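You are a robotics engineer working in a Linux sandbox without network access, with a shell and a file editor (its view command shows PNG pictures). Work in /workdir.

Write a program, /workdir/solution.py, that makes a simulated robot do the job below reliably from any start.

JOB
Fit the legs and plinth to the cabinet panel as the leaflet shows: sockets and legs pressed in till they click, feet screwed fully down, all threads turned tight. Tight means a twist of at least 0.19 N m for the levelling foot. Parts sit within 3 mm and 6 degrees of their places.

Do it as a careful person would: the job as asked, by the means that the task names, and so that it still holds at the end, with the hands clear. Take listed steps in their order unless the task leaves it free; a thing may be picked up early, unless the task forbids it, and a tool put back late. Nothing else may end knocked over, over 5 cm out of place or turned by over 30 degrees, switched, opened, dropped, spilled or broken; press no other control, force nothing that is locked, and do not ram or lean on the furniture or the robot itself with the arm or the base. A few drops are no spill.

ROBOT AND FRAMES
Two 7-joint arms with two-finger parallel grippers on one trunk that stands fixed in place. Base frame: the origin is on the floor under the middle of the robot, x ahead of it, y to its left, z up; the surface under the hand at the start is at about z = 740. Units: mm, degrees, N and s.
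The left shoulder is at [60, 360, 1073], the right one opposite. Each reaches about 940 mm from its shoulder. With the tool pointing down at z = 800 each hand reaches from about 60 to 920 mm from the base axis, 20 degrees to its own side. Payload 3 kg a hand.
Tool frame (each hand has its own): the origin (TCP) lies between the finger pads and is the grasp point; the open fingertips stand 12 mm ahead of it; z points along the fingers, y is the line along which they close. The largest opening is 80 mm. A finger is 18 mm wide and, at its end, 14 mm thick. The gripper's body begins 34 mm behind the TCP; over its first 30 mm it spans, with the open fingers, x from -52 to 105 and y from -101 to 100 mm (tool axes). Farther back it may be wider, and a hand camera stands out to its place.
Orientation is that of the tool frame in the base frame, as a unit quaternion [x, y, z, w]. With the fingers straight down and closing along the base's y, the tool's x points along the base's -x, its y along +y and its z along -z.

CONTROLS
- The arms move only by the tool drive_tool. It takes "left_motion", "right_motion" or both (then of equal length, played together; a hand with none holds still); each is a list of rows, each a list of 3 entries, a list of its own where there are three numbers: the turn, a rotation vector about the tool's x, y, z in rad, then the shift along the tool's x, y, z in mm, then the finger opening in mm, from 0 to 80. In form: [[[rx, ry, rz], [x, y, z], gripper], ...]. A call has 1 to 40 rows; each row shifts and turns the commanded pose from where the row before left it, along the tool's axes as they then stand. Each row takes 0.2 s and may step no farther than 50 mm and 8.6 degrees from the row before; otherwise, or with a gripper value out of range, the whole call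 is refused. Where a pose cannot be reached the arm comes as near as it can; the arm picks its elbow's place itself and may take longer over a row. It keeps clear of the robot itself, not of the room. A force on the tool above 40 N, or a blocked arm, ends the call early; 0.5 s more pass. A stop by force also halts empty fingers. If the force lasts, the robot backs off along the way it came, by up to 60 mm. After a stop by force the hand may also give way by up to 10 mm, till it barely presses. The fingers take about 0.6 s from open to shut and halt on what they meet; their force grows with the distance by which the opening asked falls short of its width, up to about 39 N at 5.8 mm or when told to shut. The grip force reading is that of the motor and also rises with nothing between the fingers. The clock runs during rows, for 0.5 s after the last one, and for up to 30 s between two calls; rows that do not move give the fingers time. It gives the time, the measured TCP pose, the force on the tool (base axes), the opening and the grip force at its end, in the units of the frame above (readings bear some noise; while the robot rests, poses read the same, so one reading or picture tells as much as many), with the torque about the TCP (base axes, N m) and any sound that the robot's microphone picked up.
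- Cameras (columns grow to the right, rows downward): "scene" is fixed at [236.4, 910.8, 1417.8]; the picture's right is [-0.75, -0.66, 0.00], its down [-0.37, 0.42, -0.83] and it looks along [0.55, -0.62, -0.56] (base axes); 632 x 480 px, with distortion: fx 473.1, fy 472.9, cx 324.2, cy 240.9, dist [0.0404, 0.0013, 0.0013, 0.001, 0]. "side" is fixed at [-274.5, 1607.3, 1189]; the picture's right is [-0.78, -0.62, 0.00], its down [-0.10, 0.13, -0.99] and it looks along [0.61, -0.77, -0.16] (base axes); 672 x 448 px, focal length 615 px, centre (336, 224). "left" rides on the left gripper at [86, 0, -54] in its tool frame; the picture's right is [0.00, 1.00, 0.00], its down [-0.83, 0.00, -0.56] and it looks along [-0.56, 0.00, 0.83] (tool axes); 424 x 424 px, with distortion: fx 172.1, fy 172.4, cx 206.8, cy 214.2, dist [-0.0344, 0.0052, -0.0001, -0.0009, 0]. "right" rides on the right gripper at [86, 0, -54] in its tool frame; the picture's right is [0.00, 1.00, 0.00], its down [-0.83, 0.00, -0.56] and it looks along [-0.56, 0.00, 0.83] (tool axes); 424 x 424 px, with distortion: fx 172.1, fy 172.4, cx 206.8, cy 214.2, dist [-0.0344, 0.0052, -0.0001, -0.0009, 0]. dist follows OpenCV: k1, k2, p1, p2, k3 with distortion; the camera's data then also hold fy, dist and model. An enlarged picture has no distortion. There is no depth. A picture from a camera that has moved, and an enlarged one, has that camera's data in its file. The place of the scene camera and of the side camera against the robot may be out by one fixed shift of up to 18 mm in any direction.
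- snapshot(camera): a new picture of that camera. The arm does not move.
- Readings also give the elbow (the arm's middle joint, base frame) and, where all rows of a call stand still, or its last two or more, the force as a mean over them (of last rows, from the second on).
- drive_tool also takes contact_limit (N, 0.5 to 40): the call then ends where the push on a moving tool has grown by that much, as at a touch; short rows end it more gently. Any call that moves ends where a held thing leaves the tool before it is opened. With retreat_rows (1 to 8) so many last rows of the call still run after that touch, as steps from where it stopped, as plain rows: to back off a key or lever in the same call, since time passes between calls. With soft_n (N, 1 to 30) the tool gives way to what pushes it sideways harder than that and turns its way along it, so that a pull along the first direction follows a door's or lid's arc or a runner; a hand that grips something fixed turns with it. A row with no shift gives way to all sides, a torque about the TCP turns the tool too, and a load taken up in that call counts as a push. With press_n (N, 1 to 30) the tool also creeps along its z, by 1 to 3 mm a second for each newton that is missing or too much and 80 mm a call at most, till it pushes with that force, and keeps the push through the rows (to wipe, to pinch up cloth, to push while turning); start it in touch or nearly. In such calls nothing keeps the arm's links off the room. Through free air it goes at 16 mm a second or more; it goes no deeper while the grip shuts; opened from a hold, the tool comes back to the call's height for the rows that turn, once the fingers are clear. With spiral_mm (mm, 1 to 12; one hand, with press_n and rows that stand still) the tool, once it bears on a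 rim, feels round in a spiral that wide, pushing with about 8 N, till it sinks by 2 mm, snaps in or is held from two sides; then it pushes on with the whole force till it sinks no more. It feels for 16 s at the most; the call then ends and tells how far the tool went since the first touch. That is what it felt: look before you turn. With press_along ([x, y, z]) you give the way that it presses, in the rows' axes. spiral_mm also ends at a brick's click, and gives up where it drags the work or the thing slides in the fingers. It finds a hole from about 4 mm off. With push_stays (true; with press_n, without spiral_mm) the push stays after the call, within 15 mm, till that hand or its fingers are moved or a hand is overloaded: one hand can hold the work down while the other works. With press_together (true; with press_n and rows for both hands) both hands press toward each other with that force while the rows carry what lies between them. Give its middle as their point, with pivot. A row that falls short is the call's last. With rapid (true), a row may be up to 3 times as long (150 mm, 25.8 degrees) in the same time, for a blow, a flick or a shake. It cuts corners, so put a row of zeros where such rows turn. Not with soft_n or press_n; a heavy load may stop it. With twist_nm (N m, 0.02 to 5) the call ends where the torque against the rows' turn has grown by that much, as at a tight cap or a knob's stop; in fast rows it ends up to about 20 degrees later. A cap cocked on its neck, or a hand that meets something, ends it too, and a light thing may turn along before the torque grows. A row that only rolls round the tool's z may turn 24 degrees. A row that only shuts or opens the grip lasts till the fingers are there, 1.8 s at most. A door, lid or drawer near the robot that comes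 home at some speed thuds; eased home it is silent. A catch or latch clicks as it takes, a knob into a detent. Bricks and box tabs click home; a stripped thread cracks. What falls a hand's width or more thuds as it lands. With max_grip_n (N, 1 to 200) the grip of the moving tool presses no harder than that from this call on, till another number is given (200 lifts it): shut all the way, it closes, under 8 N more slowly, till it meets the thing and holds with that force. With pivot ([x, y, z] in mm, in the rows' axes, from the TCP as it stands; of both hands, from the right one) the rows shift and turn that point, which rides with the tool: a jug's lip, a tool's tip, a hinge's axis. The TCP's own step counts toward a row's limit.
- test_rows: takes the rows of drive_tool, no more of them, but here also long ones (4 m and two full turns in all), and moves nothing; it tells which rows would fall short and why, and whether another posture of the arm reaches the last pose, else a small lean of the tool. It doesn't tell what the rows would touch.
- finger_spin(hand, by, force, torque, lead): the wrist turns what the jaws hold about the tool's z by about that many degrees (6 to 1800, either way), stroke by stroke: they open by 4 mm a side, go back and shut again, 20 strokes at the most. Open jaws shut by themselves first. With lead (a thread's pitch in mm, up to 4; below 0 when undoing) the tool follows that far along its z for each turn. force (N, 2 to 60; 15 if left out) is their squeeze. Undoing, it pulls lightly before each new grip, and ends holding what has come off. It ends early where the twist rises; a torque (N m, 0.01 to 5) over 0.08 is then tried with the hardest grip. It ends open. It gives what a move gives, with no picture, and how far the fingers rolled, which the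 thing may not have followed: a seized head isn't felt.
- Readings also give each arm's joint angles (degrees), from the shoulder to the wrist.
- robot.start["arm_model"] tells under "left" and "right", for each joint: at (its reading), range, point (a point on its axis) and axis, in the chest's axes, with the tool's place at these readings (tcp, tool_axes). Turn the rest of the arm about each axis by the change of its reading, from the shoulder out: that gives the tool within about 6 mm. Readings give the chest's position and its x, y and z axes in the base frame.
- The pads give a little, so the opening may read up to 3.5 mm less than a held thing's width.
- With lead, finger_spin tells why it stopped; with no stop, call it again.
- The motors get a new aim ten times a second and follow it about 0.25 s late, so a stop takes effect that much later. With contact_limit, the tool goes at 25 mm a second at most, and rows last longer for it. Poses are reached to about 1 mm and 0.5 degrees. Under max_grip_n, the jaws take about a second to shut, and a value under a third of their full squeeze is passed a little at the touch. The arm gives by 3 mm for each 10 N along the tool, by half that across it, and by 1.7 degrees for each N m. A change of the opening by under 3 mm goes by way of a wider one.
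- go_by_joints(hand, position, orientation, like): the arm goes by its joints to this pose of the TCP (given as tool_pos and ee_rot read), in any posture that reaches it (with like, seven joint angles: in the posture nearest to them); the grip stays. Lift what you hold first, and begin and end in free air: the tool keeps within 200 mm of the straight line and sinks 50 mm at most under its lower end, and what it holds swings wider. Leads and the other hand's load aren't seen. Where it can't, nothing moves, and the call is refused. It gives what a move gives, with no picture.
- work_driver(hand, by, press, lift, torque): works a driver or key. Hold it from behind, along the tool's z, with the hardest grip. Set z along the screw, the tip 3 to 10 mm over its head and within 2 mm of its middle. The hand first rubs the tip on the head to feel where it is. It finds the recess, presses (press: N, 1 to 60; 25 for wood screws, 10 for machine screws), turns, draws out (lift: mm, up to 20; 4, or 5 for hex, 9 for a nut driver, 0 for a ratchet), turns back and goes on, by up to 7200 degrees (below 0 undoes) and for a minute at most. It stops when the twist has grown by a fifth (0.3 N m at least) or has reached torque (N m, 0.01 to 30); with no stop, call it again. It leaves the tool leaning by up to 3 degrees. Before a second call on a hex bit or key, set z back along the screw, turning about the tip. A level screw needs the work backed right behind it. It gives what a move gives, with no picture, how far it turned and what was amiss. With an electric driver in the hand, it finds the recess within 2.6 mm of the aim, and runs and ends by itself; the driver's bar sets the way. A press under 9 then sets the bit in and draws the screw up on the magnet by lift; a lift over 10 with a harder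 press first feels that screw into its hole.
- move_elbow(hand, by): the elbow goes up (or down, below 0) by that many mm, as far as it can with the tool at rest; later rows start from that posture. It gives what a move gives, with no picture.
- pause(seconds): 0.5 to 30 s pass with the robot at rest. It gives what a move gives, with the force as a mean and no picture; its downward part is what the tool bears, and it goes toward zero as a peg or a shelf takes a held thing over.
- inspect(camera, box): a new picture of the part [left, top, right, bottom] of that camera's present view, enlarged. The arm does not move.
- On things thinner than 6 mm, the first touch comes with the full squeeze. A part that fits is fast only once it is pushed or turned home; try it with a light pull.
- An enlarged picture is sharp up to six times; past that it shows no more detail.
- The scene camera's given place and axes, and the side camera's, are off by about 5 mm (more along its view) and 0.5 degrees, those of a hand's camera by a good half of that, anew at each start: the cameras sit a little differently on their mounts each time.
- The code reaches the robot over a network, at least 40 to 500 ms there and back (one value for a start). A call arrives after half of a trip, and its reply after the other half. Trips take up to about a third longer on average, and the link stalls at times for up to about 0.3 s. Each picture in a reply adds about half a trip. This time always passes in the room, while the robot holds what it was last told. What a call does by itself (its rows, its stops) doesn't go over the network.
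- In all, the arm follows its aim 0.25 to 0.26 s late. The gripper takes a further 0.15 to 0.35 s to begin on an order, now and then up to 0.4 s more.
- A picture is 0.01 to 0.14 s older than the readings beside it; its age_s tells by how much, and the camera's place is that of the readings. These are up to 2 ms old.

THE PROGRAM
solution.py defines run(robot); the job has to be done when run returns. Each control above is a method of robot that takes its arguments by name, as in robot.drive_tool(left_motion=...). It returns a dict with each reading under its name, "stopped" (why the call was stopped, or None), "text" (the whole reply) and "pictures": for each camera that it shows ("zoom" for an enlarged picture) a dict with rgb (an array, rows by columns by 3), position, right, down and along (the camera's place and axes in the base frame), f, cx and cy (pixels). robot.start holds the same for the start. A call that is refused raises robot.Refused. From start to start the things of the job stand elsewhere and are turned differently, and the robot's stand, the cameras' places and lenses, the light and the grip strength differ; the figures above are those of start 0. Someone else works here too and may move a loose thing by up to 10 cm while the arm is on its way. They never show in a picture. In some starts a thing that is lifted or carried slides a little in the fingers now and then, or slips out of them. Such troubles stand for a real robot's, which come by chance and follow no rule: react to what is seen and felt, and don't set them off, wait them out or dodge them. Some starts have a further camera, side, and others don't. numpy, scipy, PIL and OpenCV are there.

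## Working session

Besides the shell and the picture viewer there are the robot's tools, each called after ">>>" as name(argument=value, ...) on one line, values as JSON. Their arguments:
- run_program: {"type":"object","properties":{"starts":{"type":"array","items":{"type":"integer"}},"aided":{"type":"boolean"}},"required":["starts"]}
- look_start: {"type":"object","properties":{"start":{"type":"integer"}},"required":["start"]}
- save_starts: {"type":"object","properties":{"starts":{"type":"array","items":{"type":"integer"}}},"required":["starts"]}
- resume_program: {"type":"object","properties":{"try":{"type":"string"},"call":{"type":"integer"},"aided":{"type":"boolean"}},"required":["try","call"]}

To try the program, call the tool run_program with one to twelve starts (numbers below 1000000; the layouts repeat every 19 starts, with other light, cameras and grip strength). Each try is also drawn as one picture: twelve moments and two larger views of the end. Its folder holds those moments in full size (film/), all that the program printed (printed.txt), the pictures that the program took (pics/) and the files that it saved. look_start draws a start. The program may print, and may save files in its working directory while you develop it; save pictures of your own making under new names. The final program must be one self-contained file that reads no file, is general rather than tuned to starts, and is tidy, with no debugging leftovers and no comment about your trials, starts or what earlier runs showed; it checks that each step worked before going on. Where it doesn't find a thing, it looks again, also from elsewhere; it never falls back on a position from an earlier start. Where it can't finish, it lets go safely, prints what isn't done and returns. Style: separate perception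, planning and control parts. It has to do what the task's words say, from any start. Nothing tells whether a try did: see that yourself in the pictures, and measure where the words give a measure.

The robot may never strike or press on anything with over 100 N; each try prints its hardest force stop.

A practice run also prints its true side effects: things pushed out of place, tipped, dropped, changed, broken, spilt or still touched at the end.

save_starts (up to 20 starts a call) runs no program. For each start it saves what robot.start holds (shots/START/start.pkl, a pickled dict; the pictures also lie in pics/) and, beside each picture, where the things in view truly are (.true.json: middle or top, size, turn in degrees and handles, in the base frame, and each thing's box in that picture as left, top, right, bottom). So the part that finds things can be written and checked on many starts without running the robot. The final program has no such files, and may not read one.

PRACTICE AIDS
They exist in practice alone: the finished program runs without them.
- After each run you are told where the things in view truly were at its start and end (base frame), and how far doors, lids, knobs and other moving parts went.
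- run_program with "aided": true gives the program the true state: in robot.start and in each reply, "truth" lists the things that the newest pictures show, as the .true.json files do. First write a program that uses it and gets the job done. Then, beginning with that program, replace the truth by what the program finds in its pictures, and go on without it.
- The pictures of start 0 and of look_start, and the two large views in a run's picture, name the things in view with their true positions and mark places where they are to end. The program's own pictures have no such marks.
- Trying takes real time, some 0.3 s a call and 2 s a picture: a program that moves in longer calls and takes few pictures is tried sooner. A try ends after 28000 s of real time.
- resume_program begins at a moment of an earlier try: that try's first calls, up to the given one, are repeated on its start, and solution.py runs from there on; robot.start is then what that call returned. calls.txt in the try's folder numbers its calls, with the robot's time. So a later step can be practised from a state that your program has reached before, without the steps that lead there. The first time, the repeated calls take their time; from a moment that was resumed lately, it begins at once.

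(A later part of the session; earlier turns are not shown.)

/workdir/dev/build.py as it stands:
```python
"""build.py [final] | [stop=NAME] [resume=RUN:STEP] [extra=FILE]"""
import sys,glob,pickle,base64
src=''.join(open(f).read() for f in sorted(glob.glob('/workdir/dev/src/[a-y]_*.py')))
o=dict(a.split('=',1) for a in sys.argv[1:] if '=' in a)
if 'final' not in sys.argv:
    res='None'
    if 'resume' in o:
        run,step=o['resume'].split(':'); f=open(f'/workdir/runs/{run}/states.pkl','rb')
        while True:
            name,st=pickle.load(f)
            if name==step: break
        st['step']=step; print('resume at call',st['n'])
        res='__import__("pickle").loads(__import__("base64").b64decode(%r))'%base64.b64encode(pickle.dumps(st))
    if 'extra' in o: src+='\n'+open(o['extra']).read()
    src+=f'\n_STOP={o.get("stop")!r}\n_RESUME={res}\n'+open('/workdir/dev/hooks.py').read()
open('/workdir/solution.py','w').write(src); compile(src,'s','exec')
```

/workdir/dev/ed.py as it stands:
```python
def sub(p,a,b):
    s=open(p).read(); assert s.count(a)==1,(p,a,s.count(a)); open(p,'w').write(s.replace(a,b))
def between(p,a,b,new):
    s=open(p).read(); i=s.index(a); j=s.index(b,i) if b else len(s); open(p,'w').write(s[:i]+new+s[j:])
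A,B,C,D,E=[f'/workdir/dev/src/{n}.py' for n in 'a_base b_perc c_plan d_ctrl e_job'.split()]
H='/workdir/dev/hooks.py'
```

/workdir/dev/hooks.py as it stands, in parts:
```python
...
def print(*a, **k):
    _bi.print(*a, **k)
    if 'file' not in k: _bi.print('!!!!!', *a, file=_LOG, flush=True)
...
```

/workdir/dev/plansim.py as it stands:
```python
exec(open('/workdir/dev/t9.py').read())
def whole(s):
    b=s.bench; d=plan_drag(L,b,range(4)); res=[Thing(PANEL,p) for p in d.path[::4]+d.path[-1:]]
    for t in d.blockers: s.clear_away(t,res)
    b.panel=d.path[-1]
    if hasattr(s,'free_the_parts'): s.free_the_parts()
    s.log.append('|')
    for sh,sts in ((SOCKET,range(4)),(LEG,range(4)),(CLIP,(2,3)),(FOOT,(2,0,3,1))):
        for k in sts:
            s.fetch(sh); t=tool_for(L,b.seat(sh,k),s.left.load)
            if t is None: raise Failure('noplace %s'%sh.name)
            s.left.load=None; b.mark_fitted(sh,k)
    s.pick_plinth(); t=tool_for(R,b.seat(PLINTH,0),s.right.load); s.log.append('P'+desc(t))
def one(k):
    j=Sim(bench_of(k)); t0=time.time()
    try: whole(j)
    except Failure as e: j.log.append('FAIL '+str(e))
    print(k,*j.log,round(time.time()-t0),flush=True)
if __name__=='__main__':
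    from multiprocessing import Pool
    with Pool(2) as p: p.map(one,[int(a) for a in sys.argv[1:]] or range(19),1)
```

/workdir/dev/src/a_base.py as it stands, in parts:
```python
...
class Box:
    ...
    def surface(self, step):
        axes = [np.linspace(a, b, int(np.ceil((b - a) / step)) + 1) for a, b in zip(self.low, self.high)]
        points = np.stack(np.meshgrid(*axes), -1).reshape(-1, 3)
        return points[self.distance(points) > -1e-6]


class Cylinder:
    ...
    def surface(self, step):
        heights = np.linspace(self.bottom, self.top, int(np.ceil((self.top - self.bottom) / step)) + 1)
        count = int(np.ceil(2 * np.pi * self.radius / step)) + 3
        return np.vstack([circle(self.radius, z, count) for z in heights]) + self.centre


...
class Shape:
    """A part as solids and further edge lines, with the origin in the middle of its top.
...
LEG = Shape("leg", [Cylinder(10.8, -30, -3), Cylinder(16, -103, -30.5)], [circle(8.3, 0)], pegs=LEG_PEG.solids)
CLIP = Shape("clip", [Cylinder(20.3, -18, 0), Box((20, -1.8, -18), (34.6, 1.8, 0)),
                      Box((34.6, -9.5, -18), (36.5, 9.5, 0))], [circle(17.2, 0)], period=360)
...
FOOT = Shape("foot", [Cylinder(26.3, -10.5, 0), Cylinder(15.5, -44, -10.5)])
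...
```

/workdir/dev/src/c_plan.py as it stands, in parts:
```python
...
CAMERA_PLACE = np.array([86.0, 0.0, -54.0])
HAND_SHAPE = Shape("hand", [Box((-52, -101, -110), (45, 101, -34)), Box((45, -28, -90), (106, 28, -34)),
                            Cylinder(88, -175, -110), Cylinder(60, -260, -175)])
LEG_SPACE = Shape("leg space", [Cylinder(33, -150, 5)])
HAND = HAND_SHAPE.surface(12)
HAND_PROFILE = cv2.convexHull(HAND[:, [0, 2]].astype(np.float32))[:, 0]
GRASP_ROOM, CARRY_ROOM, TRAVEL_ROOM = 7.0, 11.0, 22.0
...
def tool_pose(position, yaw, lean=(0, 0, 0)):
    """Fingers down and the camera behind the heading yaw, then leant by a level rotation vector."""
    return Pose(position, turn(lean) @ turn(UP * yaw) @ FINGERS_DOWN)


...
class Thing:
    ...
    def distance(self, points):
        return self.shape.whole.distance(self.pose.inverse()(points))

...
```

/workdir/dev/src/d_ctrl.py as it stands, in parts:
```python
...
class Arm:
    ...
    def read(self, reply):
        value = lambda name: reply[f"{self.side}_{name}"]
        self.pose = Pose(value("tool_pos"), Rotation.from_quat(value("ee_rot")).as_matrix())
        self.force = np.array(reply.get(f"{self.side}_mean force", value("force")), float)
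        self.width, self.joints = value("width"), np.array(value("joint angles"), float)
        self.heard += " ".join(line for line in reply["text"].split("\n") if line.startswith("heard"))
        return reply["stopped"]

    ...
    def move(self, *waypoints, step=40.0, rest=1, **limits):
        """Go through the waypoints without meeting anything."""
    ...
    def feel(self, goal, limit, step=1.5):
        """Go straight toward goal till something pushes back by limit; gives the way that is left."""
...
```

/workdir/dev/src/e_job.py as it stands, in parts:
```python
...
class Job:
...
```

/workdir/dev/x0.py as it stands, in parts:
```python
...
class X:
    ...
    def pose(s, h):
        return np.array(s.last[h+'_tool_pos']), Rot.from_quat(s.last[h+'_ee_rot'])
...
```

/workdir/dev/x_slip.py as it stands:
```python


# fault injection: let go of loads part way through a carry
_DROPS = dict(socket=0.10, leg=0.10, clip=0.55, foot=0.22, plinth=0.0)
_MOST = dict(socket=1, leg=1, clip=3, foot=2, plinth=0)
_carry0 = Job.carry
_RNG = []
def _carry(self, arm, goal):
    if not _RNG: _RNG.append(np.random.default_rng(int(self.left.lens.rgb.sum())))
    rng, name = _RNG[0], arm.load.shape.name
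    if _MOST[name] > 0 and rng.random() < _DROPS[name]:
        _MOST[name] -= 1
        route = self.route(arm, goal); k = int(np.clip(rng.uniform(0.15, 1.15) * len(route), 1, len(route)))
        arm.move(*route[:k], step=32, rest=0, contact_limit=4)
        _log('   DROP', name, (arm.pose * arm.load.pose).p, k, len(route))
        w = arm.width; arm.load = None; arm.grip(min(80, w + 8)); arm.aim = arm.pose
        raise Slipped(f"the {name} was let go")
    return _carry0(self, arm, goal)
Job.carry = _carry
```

```bash
for n in socket foot clip leg2; do echo $n $(grep -c ' ok ' /tmp/mc_$n.txt) / $(wc -l < /tmp/mc_$n.txt); grep -v ' ok ' /tmp/mc_$n.txt | cut -c1-150; done 2>&1
```

```text
socket 50 / 50
foot 36 / 50
100 FAIL [785, 224, 780] tilt70 ax92 n4 Lf-32/0 Rf-7/17 >630,-50 Lf-36/0 Rf138/41 >610,-70 Lf-38/0 Rp-0/0 >732,-360 93s
104 FAIL [787, 195, 780] tilt0 ax0 n4 Lf-32/0 Rf-7/17 >630,-50 Lf-36/0 Rf138/41 >610,-70 Lf-38/0 Rp-0/0 >732,-360 18s
105 FAIL [785, 230, 780] tilt0 ax0 n3 Rf38/11 >650,-50 Lf-35/0 Rf32/0 >650,-50 Lf-35/0 13s
106 FAIL [879, 291, 762] tilt180 ax-115 n3 Rf38/11 >650,-50 Lf-35/0 Rf32/0 >650,-50 Lf-35/0 127s
108 FAIL [744, 288, 779] tilt72 ax-96 n3 Rf38/11 >650,-50 Lf-35/0 Rf32/0 >650,-50 Lf-35/0 74s
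117 FAIL [615, 188, 780] tilt0 ax0 n1 Rp-0/0 >732,-360 15s
118 FAIL [597, 230, 779] tilt72 ax-144 n1 Rp-0/0 >732,-360 35s
119 FAIL [648, 230, 780] tilt0 ax0 n1 Rp-0/0 >732,-360 14s
123 FAIL [742, 135, 780] tilt0 ax0 n4 Rf-70/17 >630,-50 Lf-36/0 Rf172/41 >610,-50 Lf-37/0 Rp-0/0 >732,-360 Rf16/11 >650,-50 Lf-35/0 31s
128 FAIL [745, 129, 779] tilt72 ax-68 n3 Rf40/0 >630,-50 Lf-36/0 Rf120/48 >610,-70 Lf-38/0 Rp-0/0 >732,-360 77s
134 FAIL [588, 189, 779] tilt72 ax-93 n2 Rp-0/0 >732,-360 Rf-0/17 >650,-50 Lf-35/0 67s
135 FAIL [631, 124, 779] tilt72 ax16 n1 Rp-0/0 >732,-360 54s
141 FAIL [844, 53, 761] tilt72 ax-56 n4 Rf-70/23 >630,-50 Lf-36/0 Rf39/0 >630,-50 Lf-36/0 Rp-0/0 >732,-360 Rf-159/41 >650,-50 Lf-35/0 55s
146 FAIL [733, 186, 779] tilt72 ax138 n3 Rf-156/41 >610,-50 Lf-37/0 Rf121/48 >610,-70 Lf-38/0 Rp-0/0 >732,-360 103s
clip 23 / 33
100 FAIL [731, 150, 767] tilt0 ax0 n2 Rp-0/0 >732,-360 Lc-124/0 3s
101 FAIL [713, 146, 767] tilt0 ax0 n2 Rp-0/0 >732,-360 Lc-124/0 9s
102 FAIL [699, 40, 760] tilt90 ax47 n2 Rp-0/0 >732,-360 Lc-124/0 38s
104 FAIL [789, 82, 767] tilt0 ax0 n2 Lf-83/5 >630,670 Lc-104/23 >590,-90 Lc-44/0 Rp-0/0 >732,-360 7s
106 FAIL [650, 147, 767] tilt0 ax0 n1  1s
108 FAIL [606, 176, 778] tilt90 ax-111 n1  3s
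110 FAIL [756, 165, 778] tilt90 ax-71 n2 Rc-61/17 >590,-70 Lc-71/0 Rp-0/0 >732,-360 11s
114 FAIL [720, 55, 749] tilt0 ax0 n2 Rc-61/17 >590,-70 Lc-71/0 Rp-0/0 >732,-360 2s
120 FAIL [818, 93, 778] tilt90 ax66 n2 Rc-57/11 >590,-70 Lc-47/0 Rp-0/0 >732,-360 6s
123 FAIL [713, 126, 767] tilt0 ax0 n2 Rc-57/11 >590,-70 Lc-47/0 Rp-0/0 >732,-360 6s
grep: /tmp/mc_leg2.txt: No such file or directory
bash: line 235: /tmp/mc_leg2.txt: No such file or directory
leg2 /
grep: /tmp/mc_leg2.txt: No such file or directory
```

```bash
cd /workdir; for d in runs/0[23]*_start*; do f=$d/log.txt; [ -f $f ] || continue; a=$(grep -c 'DROP foot' $f); b=$(grep -c 'DROP clip' $f); c=$(grep -o 'the [a-z]* slipped' $f | cut -d' ' -f2 | tr '\n' ' '); e=$(grep -o 'no [a-z]* can be brought' $f | sort -u); [ "$a$b$c$e" != "00" ] && echo "${d##*/} foot:$a clip:$b $c $e"; done | tail -50; grep -h -o 'the [a-z]* slipped' runs/0*/printed.txt | sort | uniq -c; ls -d runs/0*_start* | wc -l
```

```text
023_start0 foot:0 clip:0 plinth  
023_start103 foot:0 clip:0 plinth  
023_start107 foot:0 clip:0 socket leg  
023_start111 foot:0 clip:0 socket plinth  
023_start116 foot:0 clip:0 leg  
023_start9 foot:0 clip:0 leg leg  
026_start0 foot:0 clip:0 leg  
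026_start107 foot:0 clip:0 leg  
026_start118 foot:0 clip:0 socket leg leg  
026_start119 foot:0 clip:0 leg leg  
026_start121 foot:0 clip:0 foot foot  
026_start123 foot:0 clip:0 socket  
026_start9 foot:0 clip:0 socket foot  
027_start107 foot:0 clip:0 leg  no clip can be brought
027_start121 foot:0 clip:0 clip  
027_start123 foot:0 clip:0 socket  
028_start124 foot:2 clip:3  
028_start125 foot:2 clip:1  
028_start126 foot:0 clip:1  
028_start127 foot:1 clip:1  
028_start128 foot:1 clip:1  
028_start129 foot:2 clip:0  
031_start134 foot:0 clip:0 leg  
031_start136 foot:0 clip:0 socket socket  
033_start145 foot:0 clip:0 socket socket  
033_start148 foot:0 clip:0 plinth  
033_start149 foot:0 clip:0 socket foot  
037_start151 foot:0 clip:0 socket leg  
037_start152 foot:0 clip:0  no leg can be brought
      3 the clip slipped
      6 the foot slipped
     15 the leg slipped
      5 the plinth slipped
     17 the socket slipped
139
```

```bash
cd /workdir; python - <<'EOF'
import cv2,numpy as np,json
a=cv2.imread('start0/pics/000_scene.png'); b=cv2.imread('start0/pics/000_side.png'); print(a.shape,b.shape)
cv2.imwrite('/tmp/m.jpg',np.hstack([cv2.resize(a,None,fx=1.4,fy=1.4)[:627],cv2.resize(b,None,fx=1.4,fy=1.4)[:627]]))
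EOF
```

```text
(480, 632, 3) (448, 672, 3)
```

View /tmp/m.jpg

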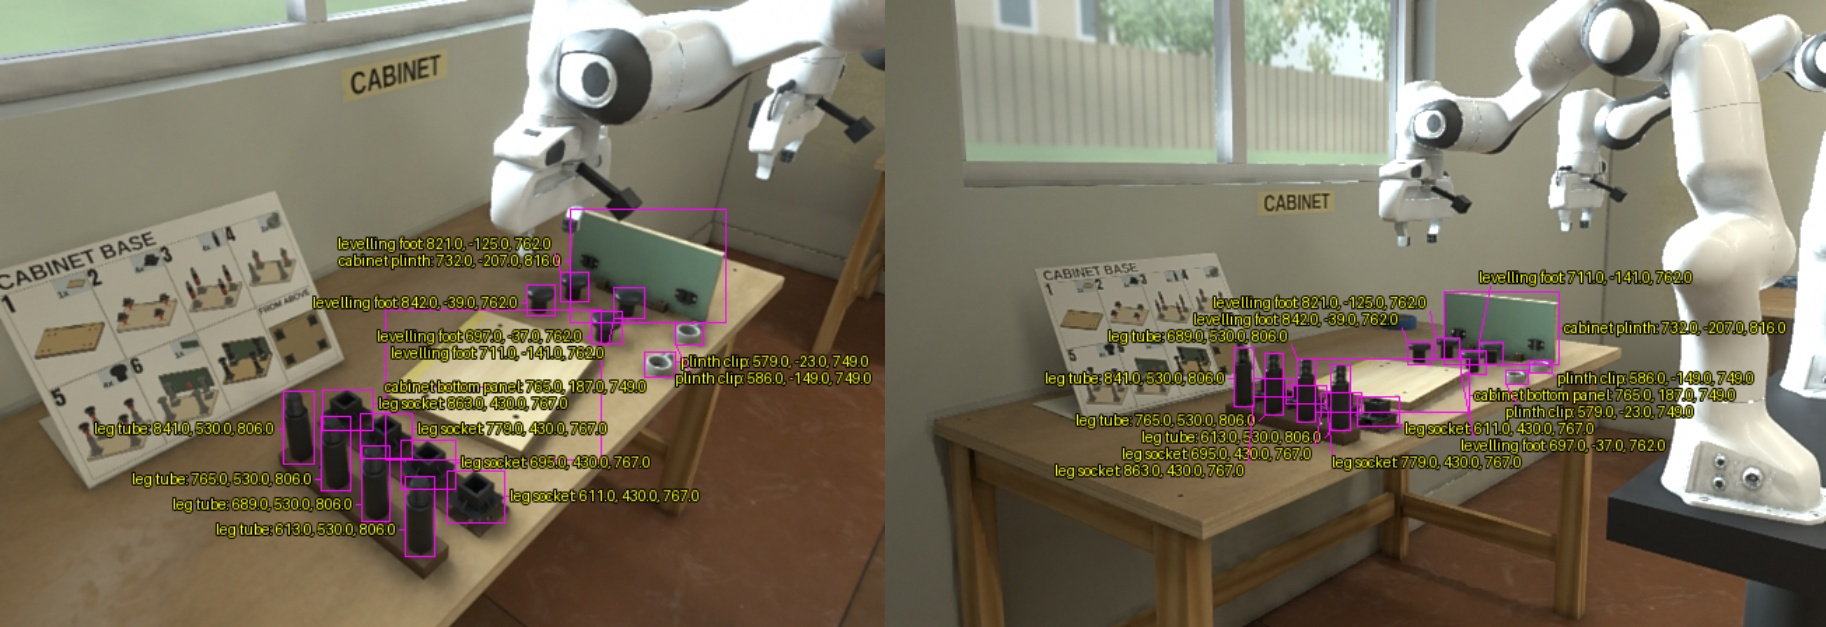

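```bash
cd /workdir; for d in runs/02[3-9]*_start* runs/03*_start*; do f=$d/log.txt; [ -f $f ] || continue; grep -q slipped $f || continue; python - $f <<'EOF'
import sys,re
L=open(sys.argv[1]).read().split('\n')
for i,l in enumerate(L):
    if 'slipped' in l and l.startswith('!!!!!'):
        prev=next((x for x in L[i-1::-1] if re.match(r' *\d+ [lr] n',x)),'')
        nxt=next((x for x in L[i+1:i+70] if 'TUMBLED' in x or ('stock' in x)),'')
        if 'plinth' in l: nxt=' '.join(re.findall(r'plinth\[[^\]]*\]y-?\d+t\d+',next((x for x in L[i+1:i+70] if 'TRUTH' in x),'')))
        m=re.match(r' *\d+ ([lr]) n(\d+) (\[.*?\]).*? e(\[.*?\])',prev)
        at=[round(float(a)+float(b)) for a,b in zip(m[3][1:-1].split(),m[4][1:-1].split())] if m else ''
        print(sys.argv[1].split('/')[1],l[6:].split(':')[0],l.split()[-6],'tcp',at,nxt.strip()[:52])
EOF
done
```

```text
023_start0 the plinth plinth tcp [713, -97, 880] plinth[714,-112,753]y103t99
023_start103 the plinth plinth tcp [705, -55, 882] plinth[725,-88,748]y90t94
023_start107 socket 1 socket tcp [693, 431, 804] TUMBLED socket [692.63 429.54 767.65] tilt 1.1 q 0.5
023_start107 leg 3 leg tcp [776, 175, 934] TUMBLED leg [ 988.23 -508.9   799.97] tilt 43.9 q 0.
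023_start111 socket 1 socket tcp [805, 266, 864] TUMBLED socket [802.51 266.72 777.32] tilt 1.2 q 0.6
023_start111 the plinth plinth tcp [711, -160, 902] plinth[723,-261,810]y-91t0
023_start116 leg 4 leg tcp [658, 286, 885] TUMBLED leg [665.02 352.56 763.04] tilt 81.6 q 0.46 
023_start9 leg 3 leg tcp [690, 363, 878] TUMBLED leg [659.81 374.68 758.21] tilt 93.8 q 0.48 
023_start9 leg 3 leg tcp [655, 676, 815] TUMBLED leg [680.48 666.52 756.25] tilt 90.2 q 0.52 
026_start0 leg 1 leg tcp [738, 411, 882] TUMBLED leg [731.21 403.9  759.82] tilt 89.9 q 0.51 
026_start107 leg 3 leg tcp [696, 356, 867] TUMBLED leg [716.27 445.42 773.86] tilt 90.1 q 0.46 
026_start118 socket 4 socket tcp [772, 327, 833] TUMBLED socket [786.8  370.98 760.51] tilt 25.5 q 0.
026_start118 leg 4 leg tcp [644, 242, 885] TUMBLED leg [692.87 302.65 773.76] tilt 89.7 q 0.53 
026_start118 leg 4 leg tcp [620, 464, 883] TUMBLED leg [746.5  981.89 805.23] tilt 63.8 q -0.11
026_start119 leg 3 leg tcp [735, 261, 883] TUMBLED leg [760.86 363.04 755.97] tilt 90.0 q 0.52 
026_start119 leg 3 leg tcp [750, 302, 894] TUMBLED leg [759.72 331.21 756.58] tilt 90.9 q 0.24 
026_start121 foot 4 foot tcp [666, -48, 799] TUMBLED foot [762.54 -40.78 762.4 ] tilt 0.8 q 0.59 
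026_start121 foot 4 foot tcp [630, 19, 854] TUMBLED foot [640.69  -5.44 762.31] tilt 71.7 q 0.46
026_start123 socket 2 socket tcp [778, 430, 803] TUMBLED socket [776.86 427.83 767.97] tilt 0.7 q 0.5
026_start9 socket 3 socket tcp [836, 314, 837] TUMBLED socket [860.97 372.65 760.48] tilt 26.0 q 0.
026_start9 foot 4 foot tcp [648, -49, 798] TUMBLED foot [650.83 -47.2  762.15] tilt 0.3 q 0.7 e
027_start107 leg 1 leg tcp [698, 509, 885] TUMBLED leg [ 951.1  -505.9   807.01] tilt 28.5 q 0.
027_start121 clip 3 clip tcp [633, 6, 815] TUMBLED clip [806.18 233.88 779.01] tilt 95.3 q -0.0
027_start123 socket 3 socket tcp [852, 382, 808] TUMBLED socket [861.15 387.43 765.56] tilt 15.7 q 0.
031_start134 leg 4 leg tcp [759, 521, 886] TUMBLED leg [764.15 530.16 807.32] tilt 0.4 q 0.39 e
031_start136 the first socket socket tcp [615, 404, 807] TUMBLED socket [612.74 423.65 767.93] tilt 0.8 q 0.6
031_start136 socket 4 socket tcp [816, 382, 805] TUMBLED socket [823.65 389.94 764.03] tilt 22.7 q 0.
033_start145 the first socket socket tcp [715, 128, 865] TUMBLED socket [715.88 129.72 778.97] tilt 0.9 q 0.6
033_start145 socket 1 socket tcp [799, 270, 865] TUMBLED socket [793.9  279.3  779.27] tilt 2.1 q 0.6
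033_start148 clip 4 plinth tcp [731, -265, 892] plinth[731,-249,810]y-90t0
033_start149 socket 2 socket tcp [737, 396, 807] TUMBLED socket [745.57 355.84 763.43] tilt 111.7 q 0
033_start149 foot 4 foot tcp [861, -133, 798] TUMBLED foot [ 867.28 -142.8   762.07] tilt 0.5 q 0.
037_start151 socket 4 socket tcp [861, 429, 805] TUMBLED socket [863.03 429.55 767.78] tilt 0.5 q 0.5
037_start151 leg 3 leg tcp [675, 394, 880] TUMBLED leg [661.51 401.37 805.51] tilt 0.3 q 0.53 e
```

```bash
cd /workdir; for r in 023_start107 026_start118 027_start107 027_start121; do echo $r; grep -h 'TRUTH' runs/$r/log.txt | tail -1 | grep -o 'tube[^ ]*\|clip[^ ]*' | tr '\n' ' '; echo; grep -h '!!!!!' runs/$r/log.txt | uniq -c | tail -4; done; for n in clip leg2; do echo $n $(grep -c ' ok ' /tmp/mc_$n.txt) / $(wc -l < /tmp/mc_$n.txt); grep -v ' ok ' /tmp/mc_$n.txt | cut -c1-50 | tail -8; done
```

```text
023_start107
clip[650,662,749]y-88t0 clip[606,-17,749]y-93t0 tube[737,184,774]y-2t90 tube[689,530,806]y-90t0 tube[765,530,806]y-90t0 tube[841,530,806]y-90t0 
      1 !!!!! socket 1: the socket slipped out of the fingers
      1 !!!!! leg 3: the leg slipped out of the fingers
      6 !!!!! the plinth: the right arm did not get through
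      1 !!!!! Not done: the plinth
026_start118
clip[577,-4,749]y-87t0 clip[610,-89,749]y-74t0 tube[807,146,830]y-87t0 tube[799,288,830]y-87t0 tube[393,-357,16]y60t90 tube[841,530,806]y-90t0 
      1 !!!!! leg 4: a leg is not in sight
      1 !!!!! leg 4: the right arm did not get through
      1 !!!!! leg 4: a leg is not in sight
      1 !!!!! Not done: leg 4, leg 2, clip 3, clip 4, foot 3, foot 1, foot 4, foot 2, the plinth
027_start107
clip[464,192,18]y23t90 clip[794,125,797]y-90t0 tube[794,132,830]y-91t0 tube[794,275,830]y-91t0 tube[585,131,830]y-90t0 tube[584,273,830]y-90t0 
      1 !!!!! leg 3: the fingers did not close on the leg
      1 !!!!! leg 1: the leg slipped out of the fingers
      6 !!!!! clip 4: no clip can be brought within reach
      1 !!!!! Not done: clip 4, foot 3, foot 1, foot 4, foot 2, the plinth
027_start121
clip[639,12,749]y-115t0 clip[602,-142,749]y-104t0 tube[808,155,830]y-85t0 tube[795,296,830]y-85t0 tube[599,135,830]y-85t0 tube[586,277,830]y-85t0 
      1 !!!!! clip 3: the clip slipped out of the fingers
      5 !!!!! clip 3: a clip is not in sight
      1 !!!!! Not done: clip 3, clip 4, foot 3, foot 1, foot 4, foot 2, the plinth
clip 34 / 50
120 FAIL [818, 93, 778] tilt90 ax66 n2 Rc-57/11 >5
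123 FAIL [713, 126, 767] tilt0 ax0 n2 Rc-57/11 >59
133 FAIL [797, 75, 766] tilt14 ax-91 n2 Lf-83/5 >6
134 FAIL [774, 173, 778] tilt90 ax-35 n2 Lf-83/5 >
140 FAIL [822, 238, 778] tilt90 ax119 n2 Lc-100/0 
141 FAIL [797, 273, 797] tilt7 ax-45 n2 Lc-100/0 R
144 FAIL [740, 227, 767] tilt0 ax0 n2 Lc-100/0 Rp-
147 FAIL [643, 118, 767] tilt0 ax0 n1 Rp-0/0 >732,
leg2 /grep: /tmp/mc_leg2.txt: No such file or directory
bash: /tmp/mc_leg2.txt: No such file or directory
grep: /tmp/mc_leg2.txt: No such file or directory
```

```bash
cd /workdir; cat > /tmp/x_diag.py <<'EOF'
def run(robot):
    job = Job(robot); arm = job.left; arm.opening = 0.0
    X, Y = 385.0, 330.0
    arm.move(tool_pose((X, Y, 1000), 0))
    def probe(yaw, z, start):
        arm.move(tool_pose((X, Y, arm.aim.p[2]), yaw)); arm.move(tool_pose((X, Y, z), yaw), contact_limit=8); arm.move(tool_pose((start, Y, z), yaw), contact_limit=4)
        arm.feel(tool_pose((545, Y, z), yaw), 3, step=2.5); x = arm.pose.p[0]; arm.move(tool_pose((X, Y, z), yaw)); return x
    edge = probe(0, 745, 480) + 9; print('edge', round(edge, 1))
    for yaw in (0, 30, 60, 90, 135, 180, -135, -90, -60, -30):
        out = []
        for back in (44, 64, 94, 124, 154, 184):
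            try: out.append(round(edge - probe(yaw, 740 - back, X + 10)))
            except Failure as e: out.append(str(e)); arm.move(tool_pose((X, Y, arm.aim.p[2]), yaw))
        print('tool dir', (tool_pose((0, 0, 0), yaw).R[0, :2]).round(2), out)
        arm.move(tool_pose((X, Y, 850), yaw))
        if yaw == 180: arm.move(tool_pose((X, Y, 850), 90)); arm.move(tool_pose((X, Y, 850), 0))
EOF
python dev/build.py extra=/tmp/x_diag.py
```

```text
(no output)
```

>>> run_program(starts=[0], aided=true)

```text
start 0: the program ran to its end; ended at 903 s after 334 calls; force stops 0; side effects: none; picture: runs/040_start0/film.png
truly, at the start (base frame, mm): cabinet bottom panel middle [765.0, 187.0, 749.0], turned -80.0 degrees; plinth clip middle [579.0, -23.0, 749.0], turned -91.0 degrees; plinth clip middle [586.0, -149.0, 749.0], turned -93.0 degrees; cabinet plinth middle [732.0, -207.0, 816.0], turned -90.0 degrees; leg socket middle [611.0, 430.0, 767.0], turned -90.0 degrees; leg tube middle [613.0, 530.0, 806.0], turned -90.0 degrees; levelling foot middle [697.0, -37.0, 762.0], turned -77.0 degrees; leg socket middle [695.0, 430.0, 767.0], turned -90.0 degrees; leg tube middle [689.0, 530.0, 806.0], turned -90.0 degrees; levelling foot middle [711.0, -141.0, 762.0], turned -85.0 degrees; leg socket middle [779.0, 430.0, 767.0], turned -90.0 degrees; leg tube middle [765.0, 530.0, 806.0], turned -90.0 degrees; levelling foot middle [842.0, -39.0, 762.0], turned -101.0 degrees; leg socket middle [863.0, 430.0, 767.0], turned -90.0 degrees; leg tube middle [841.0, 530.0, 806.0], turned -90.0 degrees; levelling foot middle [821.0, -125.0, 762.0], turned -77.0 degrees
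truly, at the end (base frame, mm): cabinet bottom panel middle [766.0, 187.0, 749.0], turned -81.0 degrees; plinth clip middle [579.0, -23.0, 749.0], turned -91.0 degrees; plinth clip middle [586.0, -149.0, 749.0], turned -93.0 degrees; cabinet plinth middle [732.0, -207.0, 816.0], turned -90.0 degrees; leg socket middle [611.0, 430.0, 767.0], turned -90.0 degrees; leg tube middle [613.0, 530.0, 806.0], turned -90.0 degrees; levelling foot middle [697.0, -37.0, 762.0], turned -77.0 degrees; leg socket middle [695.0, 430.0, 767.0], turned -90.0 degrees; leg tube middle [689.0, 530.0, 806.0], turned -90.0 degrees; levelling foot middle [711.0, -141.0, 762.0], turned -85.0 degrees; leg socket middle [779.0, 430.0, 767.0], turned -90.0 degrees; leg tube middle [765.0, 530.0, 806.0], turned -90.0 degrees; levelling foot middle [842.0, -39.0, 762.0], turned -101.0 degrees; leg socket middle [863.0, 430.0, 767.0], turned -90.0 degrees; leg tube middle [841.0, 530.0, 806.0], turned -90.0 degrees; levelling foot middle [821.0, -125.0, 762.0], turned -77.0 degrees
edge 536.9
tool dir [-1.  0.] [33, 52, 52, 44, 44, 44]
tool dir [-0.87 -0.5 ] [62, 64, 62, 59, 'the left arm did not get through', 45]
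tool dir [-0.5  -0.87] [94, 94, 93, 91, 49, 58]
tool dir [-0. -1.] [102, 102, 105, 105, 50, 46]
tool dir [ 0.71 -0.71] [82, 85, 86, 77, 46, 59]
tool dir [ 1. -0.] [23, 109, 107, 46, 'the left arm did not get through', 44]
tool dir [0.71 0.71] [81, 84, 86, 82, 80, 58]
tool dir [-0.  1.] [101, 101, 100, 95, 88, 46]
tool dir [-0.5   0.87] [95, 96, 96, 'the left arm did not get through', 87, 45]
tool dir [-0.87  0.5 ] [63, 66, 67, 68, 67, 'the left arm did not get through']
```

```bash
cd /workdir; cat > /tmp/x_diag.py <<'EOF'
def run(robot):
    job = Job(robot); arm = job.right; arm.opening = 0.0
    X, Y = 490.0, -640.0
    arm.move(tool_pose((X, Y, 1000), 0))
    def probe(yaw, x, z, stop=-470):
        arm.move(tool_pose((X - 60, Y, arm.aim.p[2]), yaw)); arm.move(tool_pose((x, Y, z), yaw), contact_limit=8)
        arm.feel(tool_pose((x, stop, z), yaw), 3, step=3); y = arm.pose.p[1]; arm.move(tool_pose((x, Y, z), yaw)); return y
    edge = probe(90, 560, 745) + 9; print('edge', round(edge, 1))
    for yaw in (0, 180):
        for over in (23, 28, 36, 42, 48) + (70, 95) * (yaw == 180):
            out = []
            for back in (48, 64, 94):
                try: out.append(round(edge - probe(yaw, 537 - over, 740 - back, edge)))
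                except Failure as e: out.append(str(e)); arm.move(tool_pose((X - 60, Y, arm.aim.p[2]), yaw))
            print('tool x', over * (1 if yaw else -1), out)
        arm.move(tool_pose((X, Y, 850), yaw))
EOF
python dev/build.py extra=/tmp/x_diag.py;  for n in leg2; do echo $n $(grep -c ' ok ' /tmp/mc_$n.txt) / $(wc -l < /tmp/mc_$n.txt); grep -v ' ok ' /tmp/mc_$n.txt | cut -c1-100 | tail -12; done
```

```text
leg2 46 / 47
102 FAIL [687, 480, 756] tilt90 ax180 n4 Rp-0/0 >732,-360 171s
```

>>> run_program(starts=[0], aided=true)

```text
start 0: the program ran to its end; ended at 667 s after 191 calls; force stops 1, the hardest at 40 N; side effects: none; picture: runs/041_start0/film.png
truly, at the start (base frame, mm): cabinet bottom panel middle [765.0, 187.0, 749.0], turned -80.0 degrees; plinth clip middle [579.0, -23.0, 749.0], turned -91.0 degrees; plinth clip middle [586.0, -149.0, 749.0], turned -93.0 degrees; cabinet plinth middle [732.0, -207.0, 816.0], turned -90.0 degrees; leg socket middle [611.0, 430.0, 767.0], turned -90.0 degrees; leg tube middle [613.0, 530.0, 806.0], turned -90.0 degrees; levelling foot middle [697.0, -37.0, 762.0], turned -77.0 degrees; leg socket middle [695.0, 430.0, 767.0], turned -90.0 degrees; leg tube middle [689.0, 530.0, 806.0], turned -90.0 degrees; levelling foot middle [711.0, -141.0, 762.0], turned -85.0 degrees; leg socket middle [779.0, 430.0, 767.0], turned -90.0 degrees; leg tube middle [765.0, 530.0, 806.0], turned -90.0 degrees; levelling foot middle [842.0, -39.0, 762.0], turned -101.0 degrees; leg socket middle [863.0, 430.0, 767.0], turned -90.0 degrees; leg tube middle [841.0, 530.0, 806.0], turned -90.0 degrees; levelling foot middle [821.0, -125.0, 762.0], turned -77.0 degrees
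truly, at the end (base frame, mm): cabinet bottom panel middle [765.0, 187.0, 749.0], turned -80.0 degrees; plinth clip middle [579.0, -23.0, 749.0], turned -91.0 degrees; plinth clip middle [586.0, -149.0, 749.0], turned -93.0 degrees; cabinet plinth middle [732.0, -207.0, 816.0], turned -90.0 degrees; leg socket middle [611.0, 430.0, 767.0], turned -90.0 degrees; leg tube middle [613.0, 530.0, 806.0], turned -90.0 degrees; levelling foot middle [697.0, -37.0, 762.0], turned -77.0 degrees; leg socket middle [695.0, 430.0, 767.0], turned -90.0 degrees; leg tube middle [689.0, 530.0, 806.0], turned -90.0 degrees; levelling foot middle [711.0, -141.0, 762.0], turned -85.0 degrees; leg socket middle [779.0, 430.0, 767.0], turned -90.0 degrees; leg tube middle [765.0, 530.0, 806.0], turned -90.0 degrees; levelling foot middle [842.0, -39.0, 762.0], turned -101.0 degrees; leg socket middle [863.0, 430.0, 767.0], turned -90.0 degrees; leg tube middle [841.0, 530.0, 806.0], turned -90.0 degrees; levelling foot middle [821.0, -125.0, 762.0], turned -77.0 degrees
edge -499.9
tool x -23 [16, 16, 19]
tool x -28 [16, 16, 16]
tool x -36 [16, 16, 16]
tool x -42 [16, 16, 16]
tool x -48 [16, 16, 16]
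tool x 23 [0, 12, 93]
tool x 28 [-1, 12, 'the right arm did not get through']
tool x 36 [0, 11, 11]
tool x 42 [-1, 11, 11]
tool x 48 [-1, 11, 11]
tool x 70 [-1, 11, 11]
tool x 95 [-1, 11, 11]
```

```bash
cd /workdir; python - <<'EOF'
exec(open('dev/ed.py').read())
between(C,"HAND_SHAPE = ","LEG_SPACE",'''HAND_SHAPE = Shape("hand", [Box((-22, -106, -103), (23, 103, -33)), Box((-27, -93, -103), (33, 93, -33)),
                            Box((-55, -20, -96), (0, 20, -34)), Box((0, -16, -96), (111, 16, -42)),
                            Box((-35, 0, -153), (35, 91, -100)), Cylinder(48, -155, -100), Cylinder(62, -260, -155)])
''')
sub(C,"HAND = HAND_SHAPE.surface(12)\n","HAND = np.array([point for point in HAND_SHAPE.surface(12) if HAND_SHAPE.distance(point) > -1])\n")
EOF
export OMP_NUM_THREADS=1 OPENBLAS_NUM_THREADS=1; python -c "
exec(open('/workdir/dev/off.py').read()); print(HAND.shape)"; for n in clip foot; do python dev/mc.py $n try $(grep FAIL /tmp/mc_$n.txt | cut -d' ' -f1) > /tmp/mc2_$n.txt; cut -c1-140 /tmp/mc2_$n.txt; done
```

```text
(1314, 3)
100 ok [731, 150, 767] tilt0 ax0 n2 Lc-67/17 >630,670 Lc-87/0 Lf-83/0 >630,670 Lc-104/0 3s
101 ok [713, 146, 767] tilt0 ax0 n2 Lc-159/0 Lf-83/0 >630,670 Lc-104/0 3s
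102 ok [699, 40, 760] tilt90 ax47 n2 Lc62/21 >704,677[62/19 t90] Lc-118/20 >650,670[-88/46 t24] Lc34/0 Lf-83/0 >630,670 Lc-104/0 37s
104 FAIL [789, 82, 767] tilt0 ax0 n2 Lf-83/0 >630,670 Lc-104/0 Rp-0/0 >732,-360 8s
106 ok [650, 147, 767] tilt0 ax0 n1 Rc-27/11 >590,-90 Lc-27/0 1s
108 FAIL [606, 176, 778] tilt90 ax-111 n1  7s
110 ok [756, 165, 778] tilt90 ax-71 n2 Lc-71/22(C w40.5 s11) >702,661[-71/9 t90] Lc109/55 >650,670[-161/26 t9] Lc125/0 Rc-61/5 >590,-70 Lc-5
114 FAIL [720, 55, 749] tilt0 ax0 n2 Rc-61/5 >590,-70 Lc-51/0 Rp-0/0 >732,-360 3s
120 FAIL [818, 93, 778] tilt90 ax66 n2 Lc-57/0 Rp-0/0 >732,-360 6s
123 ok [713, 126, 767] tilt0 ax0 n2 Rc53/5 >590,-10 Lc-137/0 Lc-57/0 1s
133 ok [797, 75, 766] tilt14 ax-91 n2 Lc-140/27(C w40.5 s5) >630,670 Lc-109/0 Lf-83/0 >650,670 Lc-91/0 12s
134 FAIL [774, 173, 778] tilt90 ax-35 n2 Lf-83/0 >650,670 Lc-91/0 Rp-0/0 >732,-360 21s
140 FAIL [822, 238, 778] tilt90 ax119 n2 Lc-140/0 Rp-0/0 >732,-360 22s
141 FAIL [797, 273, 797] tilt7 ax-45 n2 Lc-140/0 Rp-0/0 >732,-360 70s
144 ok [740, 227, 767] tilt0 ax0 n2 Lc-91/11 >630,670 Lc-91/0 Lc-140/0 1s
147 ok [643, 118, 767] tilt0 ax0 n1 Rc-56/17 >590,-70 Lc4/0 1s
100 ok [785, 224, 780] tilt70 ax92 n4 Lf-88/35(C w53 s17) >699,690[-88/17 t72] Lf92/35 >630,690[122/35 t2] Lf30/0 Lf-32/0 Rf53/17 >630,-50 L
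104 FAIL [787, 195, 780] tilt0 ax0 n4 Lf-32/0 Rf53/17 >630,-50 Lf-36/0 Rf-42/23 >630,-50 Lf-36/0 Rp-0/0 >732,-360 22s
105 FAIL [785, 230, 780] tilt0 ax0 n3 Rf38/11 >650,-50 Lf-35/0 Rf32/0 >650,-50 Lf-35/0 12s
106 ok [879, 291, 762] tilt180 ax-115 n3 Lf-20/10 >700,670[-20/10 t180] Lf20/30 >707,650[110/53 t97] Lf-70/40 >630,670 Lf29/0 Rf38/11 >650,-
108 ok [744, 288, 779] tilt72 ax-96 n3 Lf84/41(C w31 s16) >708,650[114/37 t72] Lf-66/40 >630,670 Lf29/0 Rf38/11 >650,-50 Lf-35/0 Rf32/0 >650
117 FAIL [615, 188, 780] tilt0 ax0 n1 Rp-0/0 >732,-360 9s
118 FAIL [597, 230, 779] tilt72 ax-144 n1 Rp-0/0 >732,-360 39s
119 ok [648, 230, 780] tilt0 ax0 n1 Lf-72/0 0s
123 ok [742, 135, 780] tilt0 ax0 n4 Rf21/35 >590,-50 Lf-38/0 Rf-70/0 >630,-50 Lf-36/0 Rf172/41 >630,-50 Lf-36/0 Rp-0/0 >732,-360 Rf16/11 >65
128 FAIL [745, 129, 779] tilt72 ax-68 n3 Rf25/0 >630,-50 Lf-36/0 Rf120/48 >630,-50 Lf-36/0 Rp-0/0 >732,-360 74s
134 FAIL [588, 189, 779] tilt72 ax-93 n2 Rp-0/0 >732,-360 Rf15/17 >650,-50 Lf-35/0 69s
135 ok [631, 124, 779] tilt72 ax16 n1 Lf-164/28 >630,-49 Lf-36/0 5s
141 FAIL [844, 53, 761] tilt72 ax-56 n4 Rf-70/0 >630,-50 Lf-36/0 Rf24/0 >630,-50 Lf-36/0 Rp-0/0 >732,-360 Rf-159/41 >650,-50 Lf-35/0 71s
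146 ok [733, 186, 779] tilt72 ax138 n3 Rf-42/22 >670,-70[138/64 t9] Lf-35/0 Rf-156/41 >650,-50 Lf-35/0 Rf-74/11 >630,-50 Lf-36/0 4s
```

```bash
cd /workdir; python - <<'EOF'
exec(open('dev/ed.py').read())
between(C,"    if shape is FOOT:\n        yaws = [outward","    for angle in (0, 1.5",'''    if shape is FOOT or shape is LEG and not final:
        yaws = [outward + offset for offset in range(0, 360, 15)]
    elif shape is CLIP and final:
        yaws = [facing + offset for offset in (0, -20, 20, -40, 40)]
    elif shape is CLIP:
        yaws = [facing + side + offset for offset in (0, -20, 20, -40, 40, -52, 52) for side in (0, 180)]
    else:
        yaws = [facing + offset for offset in range(0, 360, 90 if shape is LEG else 180)]
''')
EOF
export OMP_NUM_THREADS=1 OPENBLAS_NUM_THREADS=1; time python dev/plansim.py 2>&1 | cut -c1-200; python - <<'EOF'
s=open('/workdir/dev/x_slip.py').read()
s=s.replace("dict(socket=0.10, leg=0.10, clip=0.55, foot=0.22, plinth=0.0)","dict(socket=0, leg=0.12, clip=0.5, foot=0.35, plinth=0.0)").replace("dict(socket=1, leg=1, clip=3, foot=2, plinth=0)","dict(socket=0, leg=1, clip=2, foot=2, plinth=0)")
s=s.replace("if _MOST[name] > 0 and","if arm.grasp.final and goal.p[1] > 90 and goal.p[1] < 330 and _MOST[name] > 0 and").replace("rng.uniform(0.15, 1.15)","rng.uniform(0.45, 0.95)")
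open('/workdir/dev/x_late.py','w').write(s)
EOF
python dev/build.py extra=dev/x_late.py
```

```text
0 | Lc-71/0 Lc-53/0 Lf-32/0 Rf-71/5 >630,-50 Lf-36/0 Rf22/17 >630,-50 Lf-36/0 Rf-73/0 >630,-50 Lf-36/0 Rp-0/0 P-0/0 3
1 Lf-26/0 >650,670 | Lc-50/0 Lc-101/0 Lf28/0 Lf-31/0 Rf24/11 >630,-50 Lf-36/0 Rf152/48 >610,-70 Lf-38/0 Rp-0/0 P-0/0 3
2 | Lc-76/0 Rc-49/0 >590,-70 Lc-51/0 Lf-46/0 Rf-70/0 >650,-50 Lf-35/0 Rf24/0 >630,-50 Lf-36/0 Rf152/41 >610,-70 Lf-38/0 Rp-0/0 P-0/0 4
4 | Lc-67/0 Rc-34/5 >590,-70 Lc-24/0 Lf-46/0 Lf-51/0 Rf25/0 >630,-50 Lf-36/0 Rf120/48 >610,-70 Lf-38/0 Rp-0/0 P-0/0 4
3 Lf-27/5 >630,670 | Lc-30/0 Rc150/41 >590,-90 Lc-122/0 Lf29/0 Lf-30/0 Lf-50/0 Rp-0/0 >732,-360 Rf15/17 >650,-50 Lf-35/0 Rp-0/0 P-0/0 9
6 Lc-128/0 >630,670 | Lc-128/0 Lc-140/0 Lf-31/0 Rf-70/0 >630,-50 Lf-36/0 Rf24/0 >630,-50 Lf-36/0 Rf171/48 >610,-70 Lf-38/0 Rp-0/0 P-0/0 3
5 Lf-25/0 >630,670 | Lc-107/0 Lc-62/0 Lf29/0 Lf-30/0 Rf-70/0 >630,-50 Lf-36/0 Rp-0/0 >732,-360 Rf-165/29 >650,-50 Lf-35/0 Rp-0/0 P-0/0 5
8 Lf-57/0 >630,670 | Lc-70/0 Lc-68/0 Lf29/0 Lf-47/0 Lf-83/0 Rf24/5 >630,-50 Lf-36/0 Rp-0/0 P-0/0 2
7 | Rc21/0 >590,-10 Lc-139/0 Lf-83/0 >630,670 Lc-104/0 Lf29/0 Lf-32/0 Rf53/17 >630,-50 Lf-36/0 Rf-42/23 >630,-50 Lf-36/0 Rp-0/0 P-0/0 6
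9 | Lc-53/0 Lc-51/0 Lf-30/0 Rf-70/0 >630,-50 Lf-36/0 Rf25/5 >650,-50 Lf-35/0 Rf-172/48 >610,-70 Lf-38/0 Rp-0/0 P-0/0 3
10 Lf-58/0 >630,670 | Lc-65/0 Lc-57/0 Lf29/0 Rf24/0 >610,-50 Lf-37/0 Rf-71/5 >630,-50 Lf-36/0 Rf6/29 >650,-50 Lf-35/0 Rp-0/0 P-0/0 3
11 | Lc-145/0 Rc-39/23 >590,-70 Lc-41/0 Lf-47/0 Lf-83/0 Rf24/5 >630,-50 Lf-36/0 Rp-0/0 >732,-360 Rf15/17 >650,-50 Lf-35/0 Rp-0/0 P-0/0 4
12 Lc-90/0 >650,670 Rf-169/29 >610,-110 | Lc-53/0 Lc-90/0 Lf-56/0 Lf-30/0 Rf-70/0 >630,-50 Lf-36/0 Rf-10/29 >650,-50 Lf-35/0 Rp-0/0 P-0/0 2
13 | Lc-64/0 Lc-58/0 Lf-30/0 Rf-70/0 >630,-50 Lf-36/0 Rf-156/41 >650,-50 Lf-35/0 Rf-74/11 >630,-50 Lf-36/0 Rp-0/0 P-0/0 2
14 | Lc-155/0 Lf-66/5 >650,670 Lc-87/0 Lf28/0 Lf-32/0 Rf38/11 >630,-50 Lf-36/0 Rf-73/0 >630,-50 Lf-36/0 Rp-0/0 P-0/0 6
15 | Lc-54/0 Lf-66/0 >650,670 Lc-100/0 Lf28/0 Lf-32/0 Rf24/5 >630,-50 Lf-36/0 Rp-0/0 >732,-360 Rf-176/35 >630,-50 Lf-36/0 Rp-0/0 P-0/0 8
16 | Lc-67/0 Lc-57/0 Lf-46/0 Rf-70/0 >630,-50 Lf-36/0 Rf172/41 >630,-50 Lf-36/0 Rp-0/0 >732,-360 Rf16/11 >650,-50 Lf-35/0 Rp-0/0 P-0/0 3
18 | Rc-44/0 >590,-30 Lc-56/0 Rc-46/0 >590,-50 Lc-58/0 Lf-46/0 Lf-67/0 Rf24/11 >630,-50 Lf-36/0 Rf-72/0 >630,-50 Lf-36/0 Rp-0/0 P-0/0 2
17 | Rc76/5 >590,-70 Lc-14/0 Rc90/17 >590,-70 Lc-30/0 Lf-32/0 Rf-71/11 >630,-50 Lf-36/0 Rf23/17 >630,-50 Lf-36/0 Rp-0/0 >732,-360 Rf1/23 >650,-50 Lf-35/0 Rp-0/0 P-0/0 4
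real	0m42.017s
user	1m18.809s
sys	0m0.282s
```

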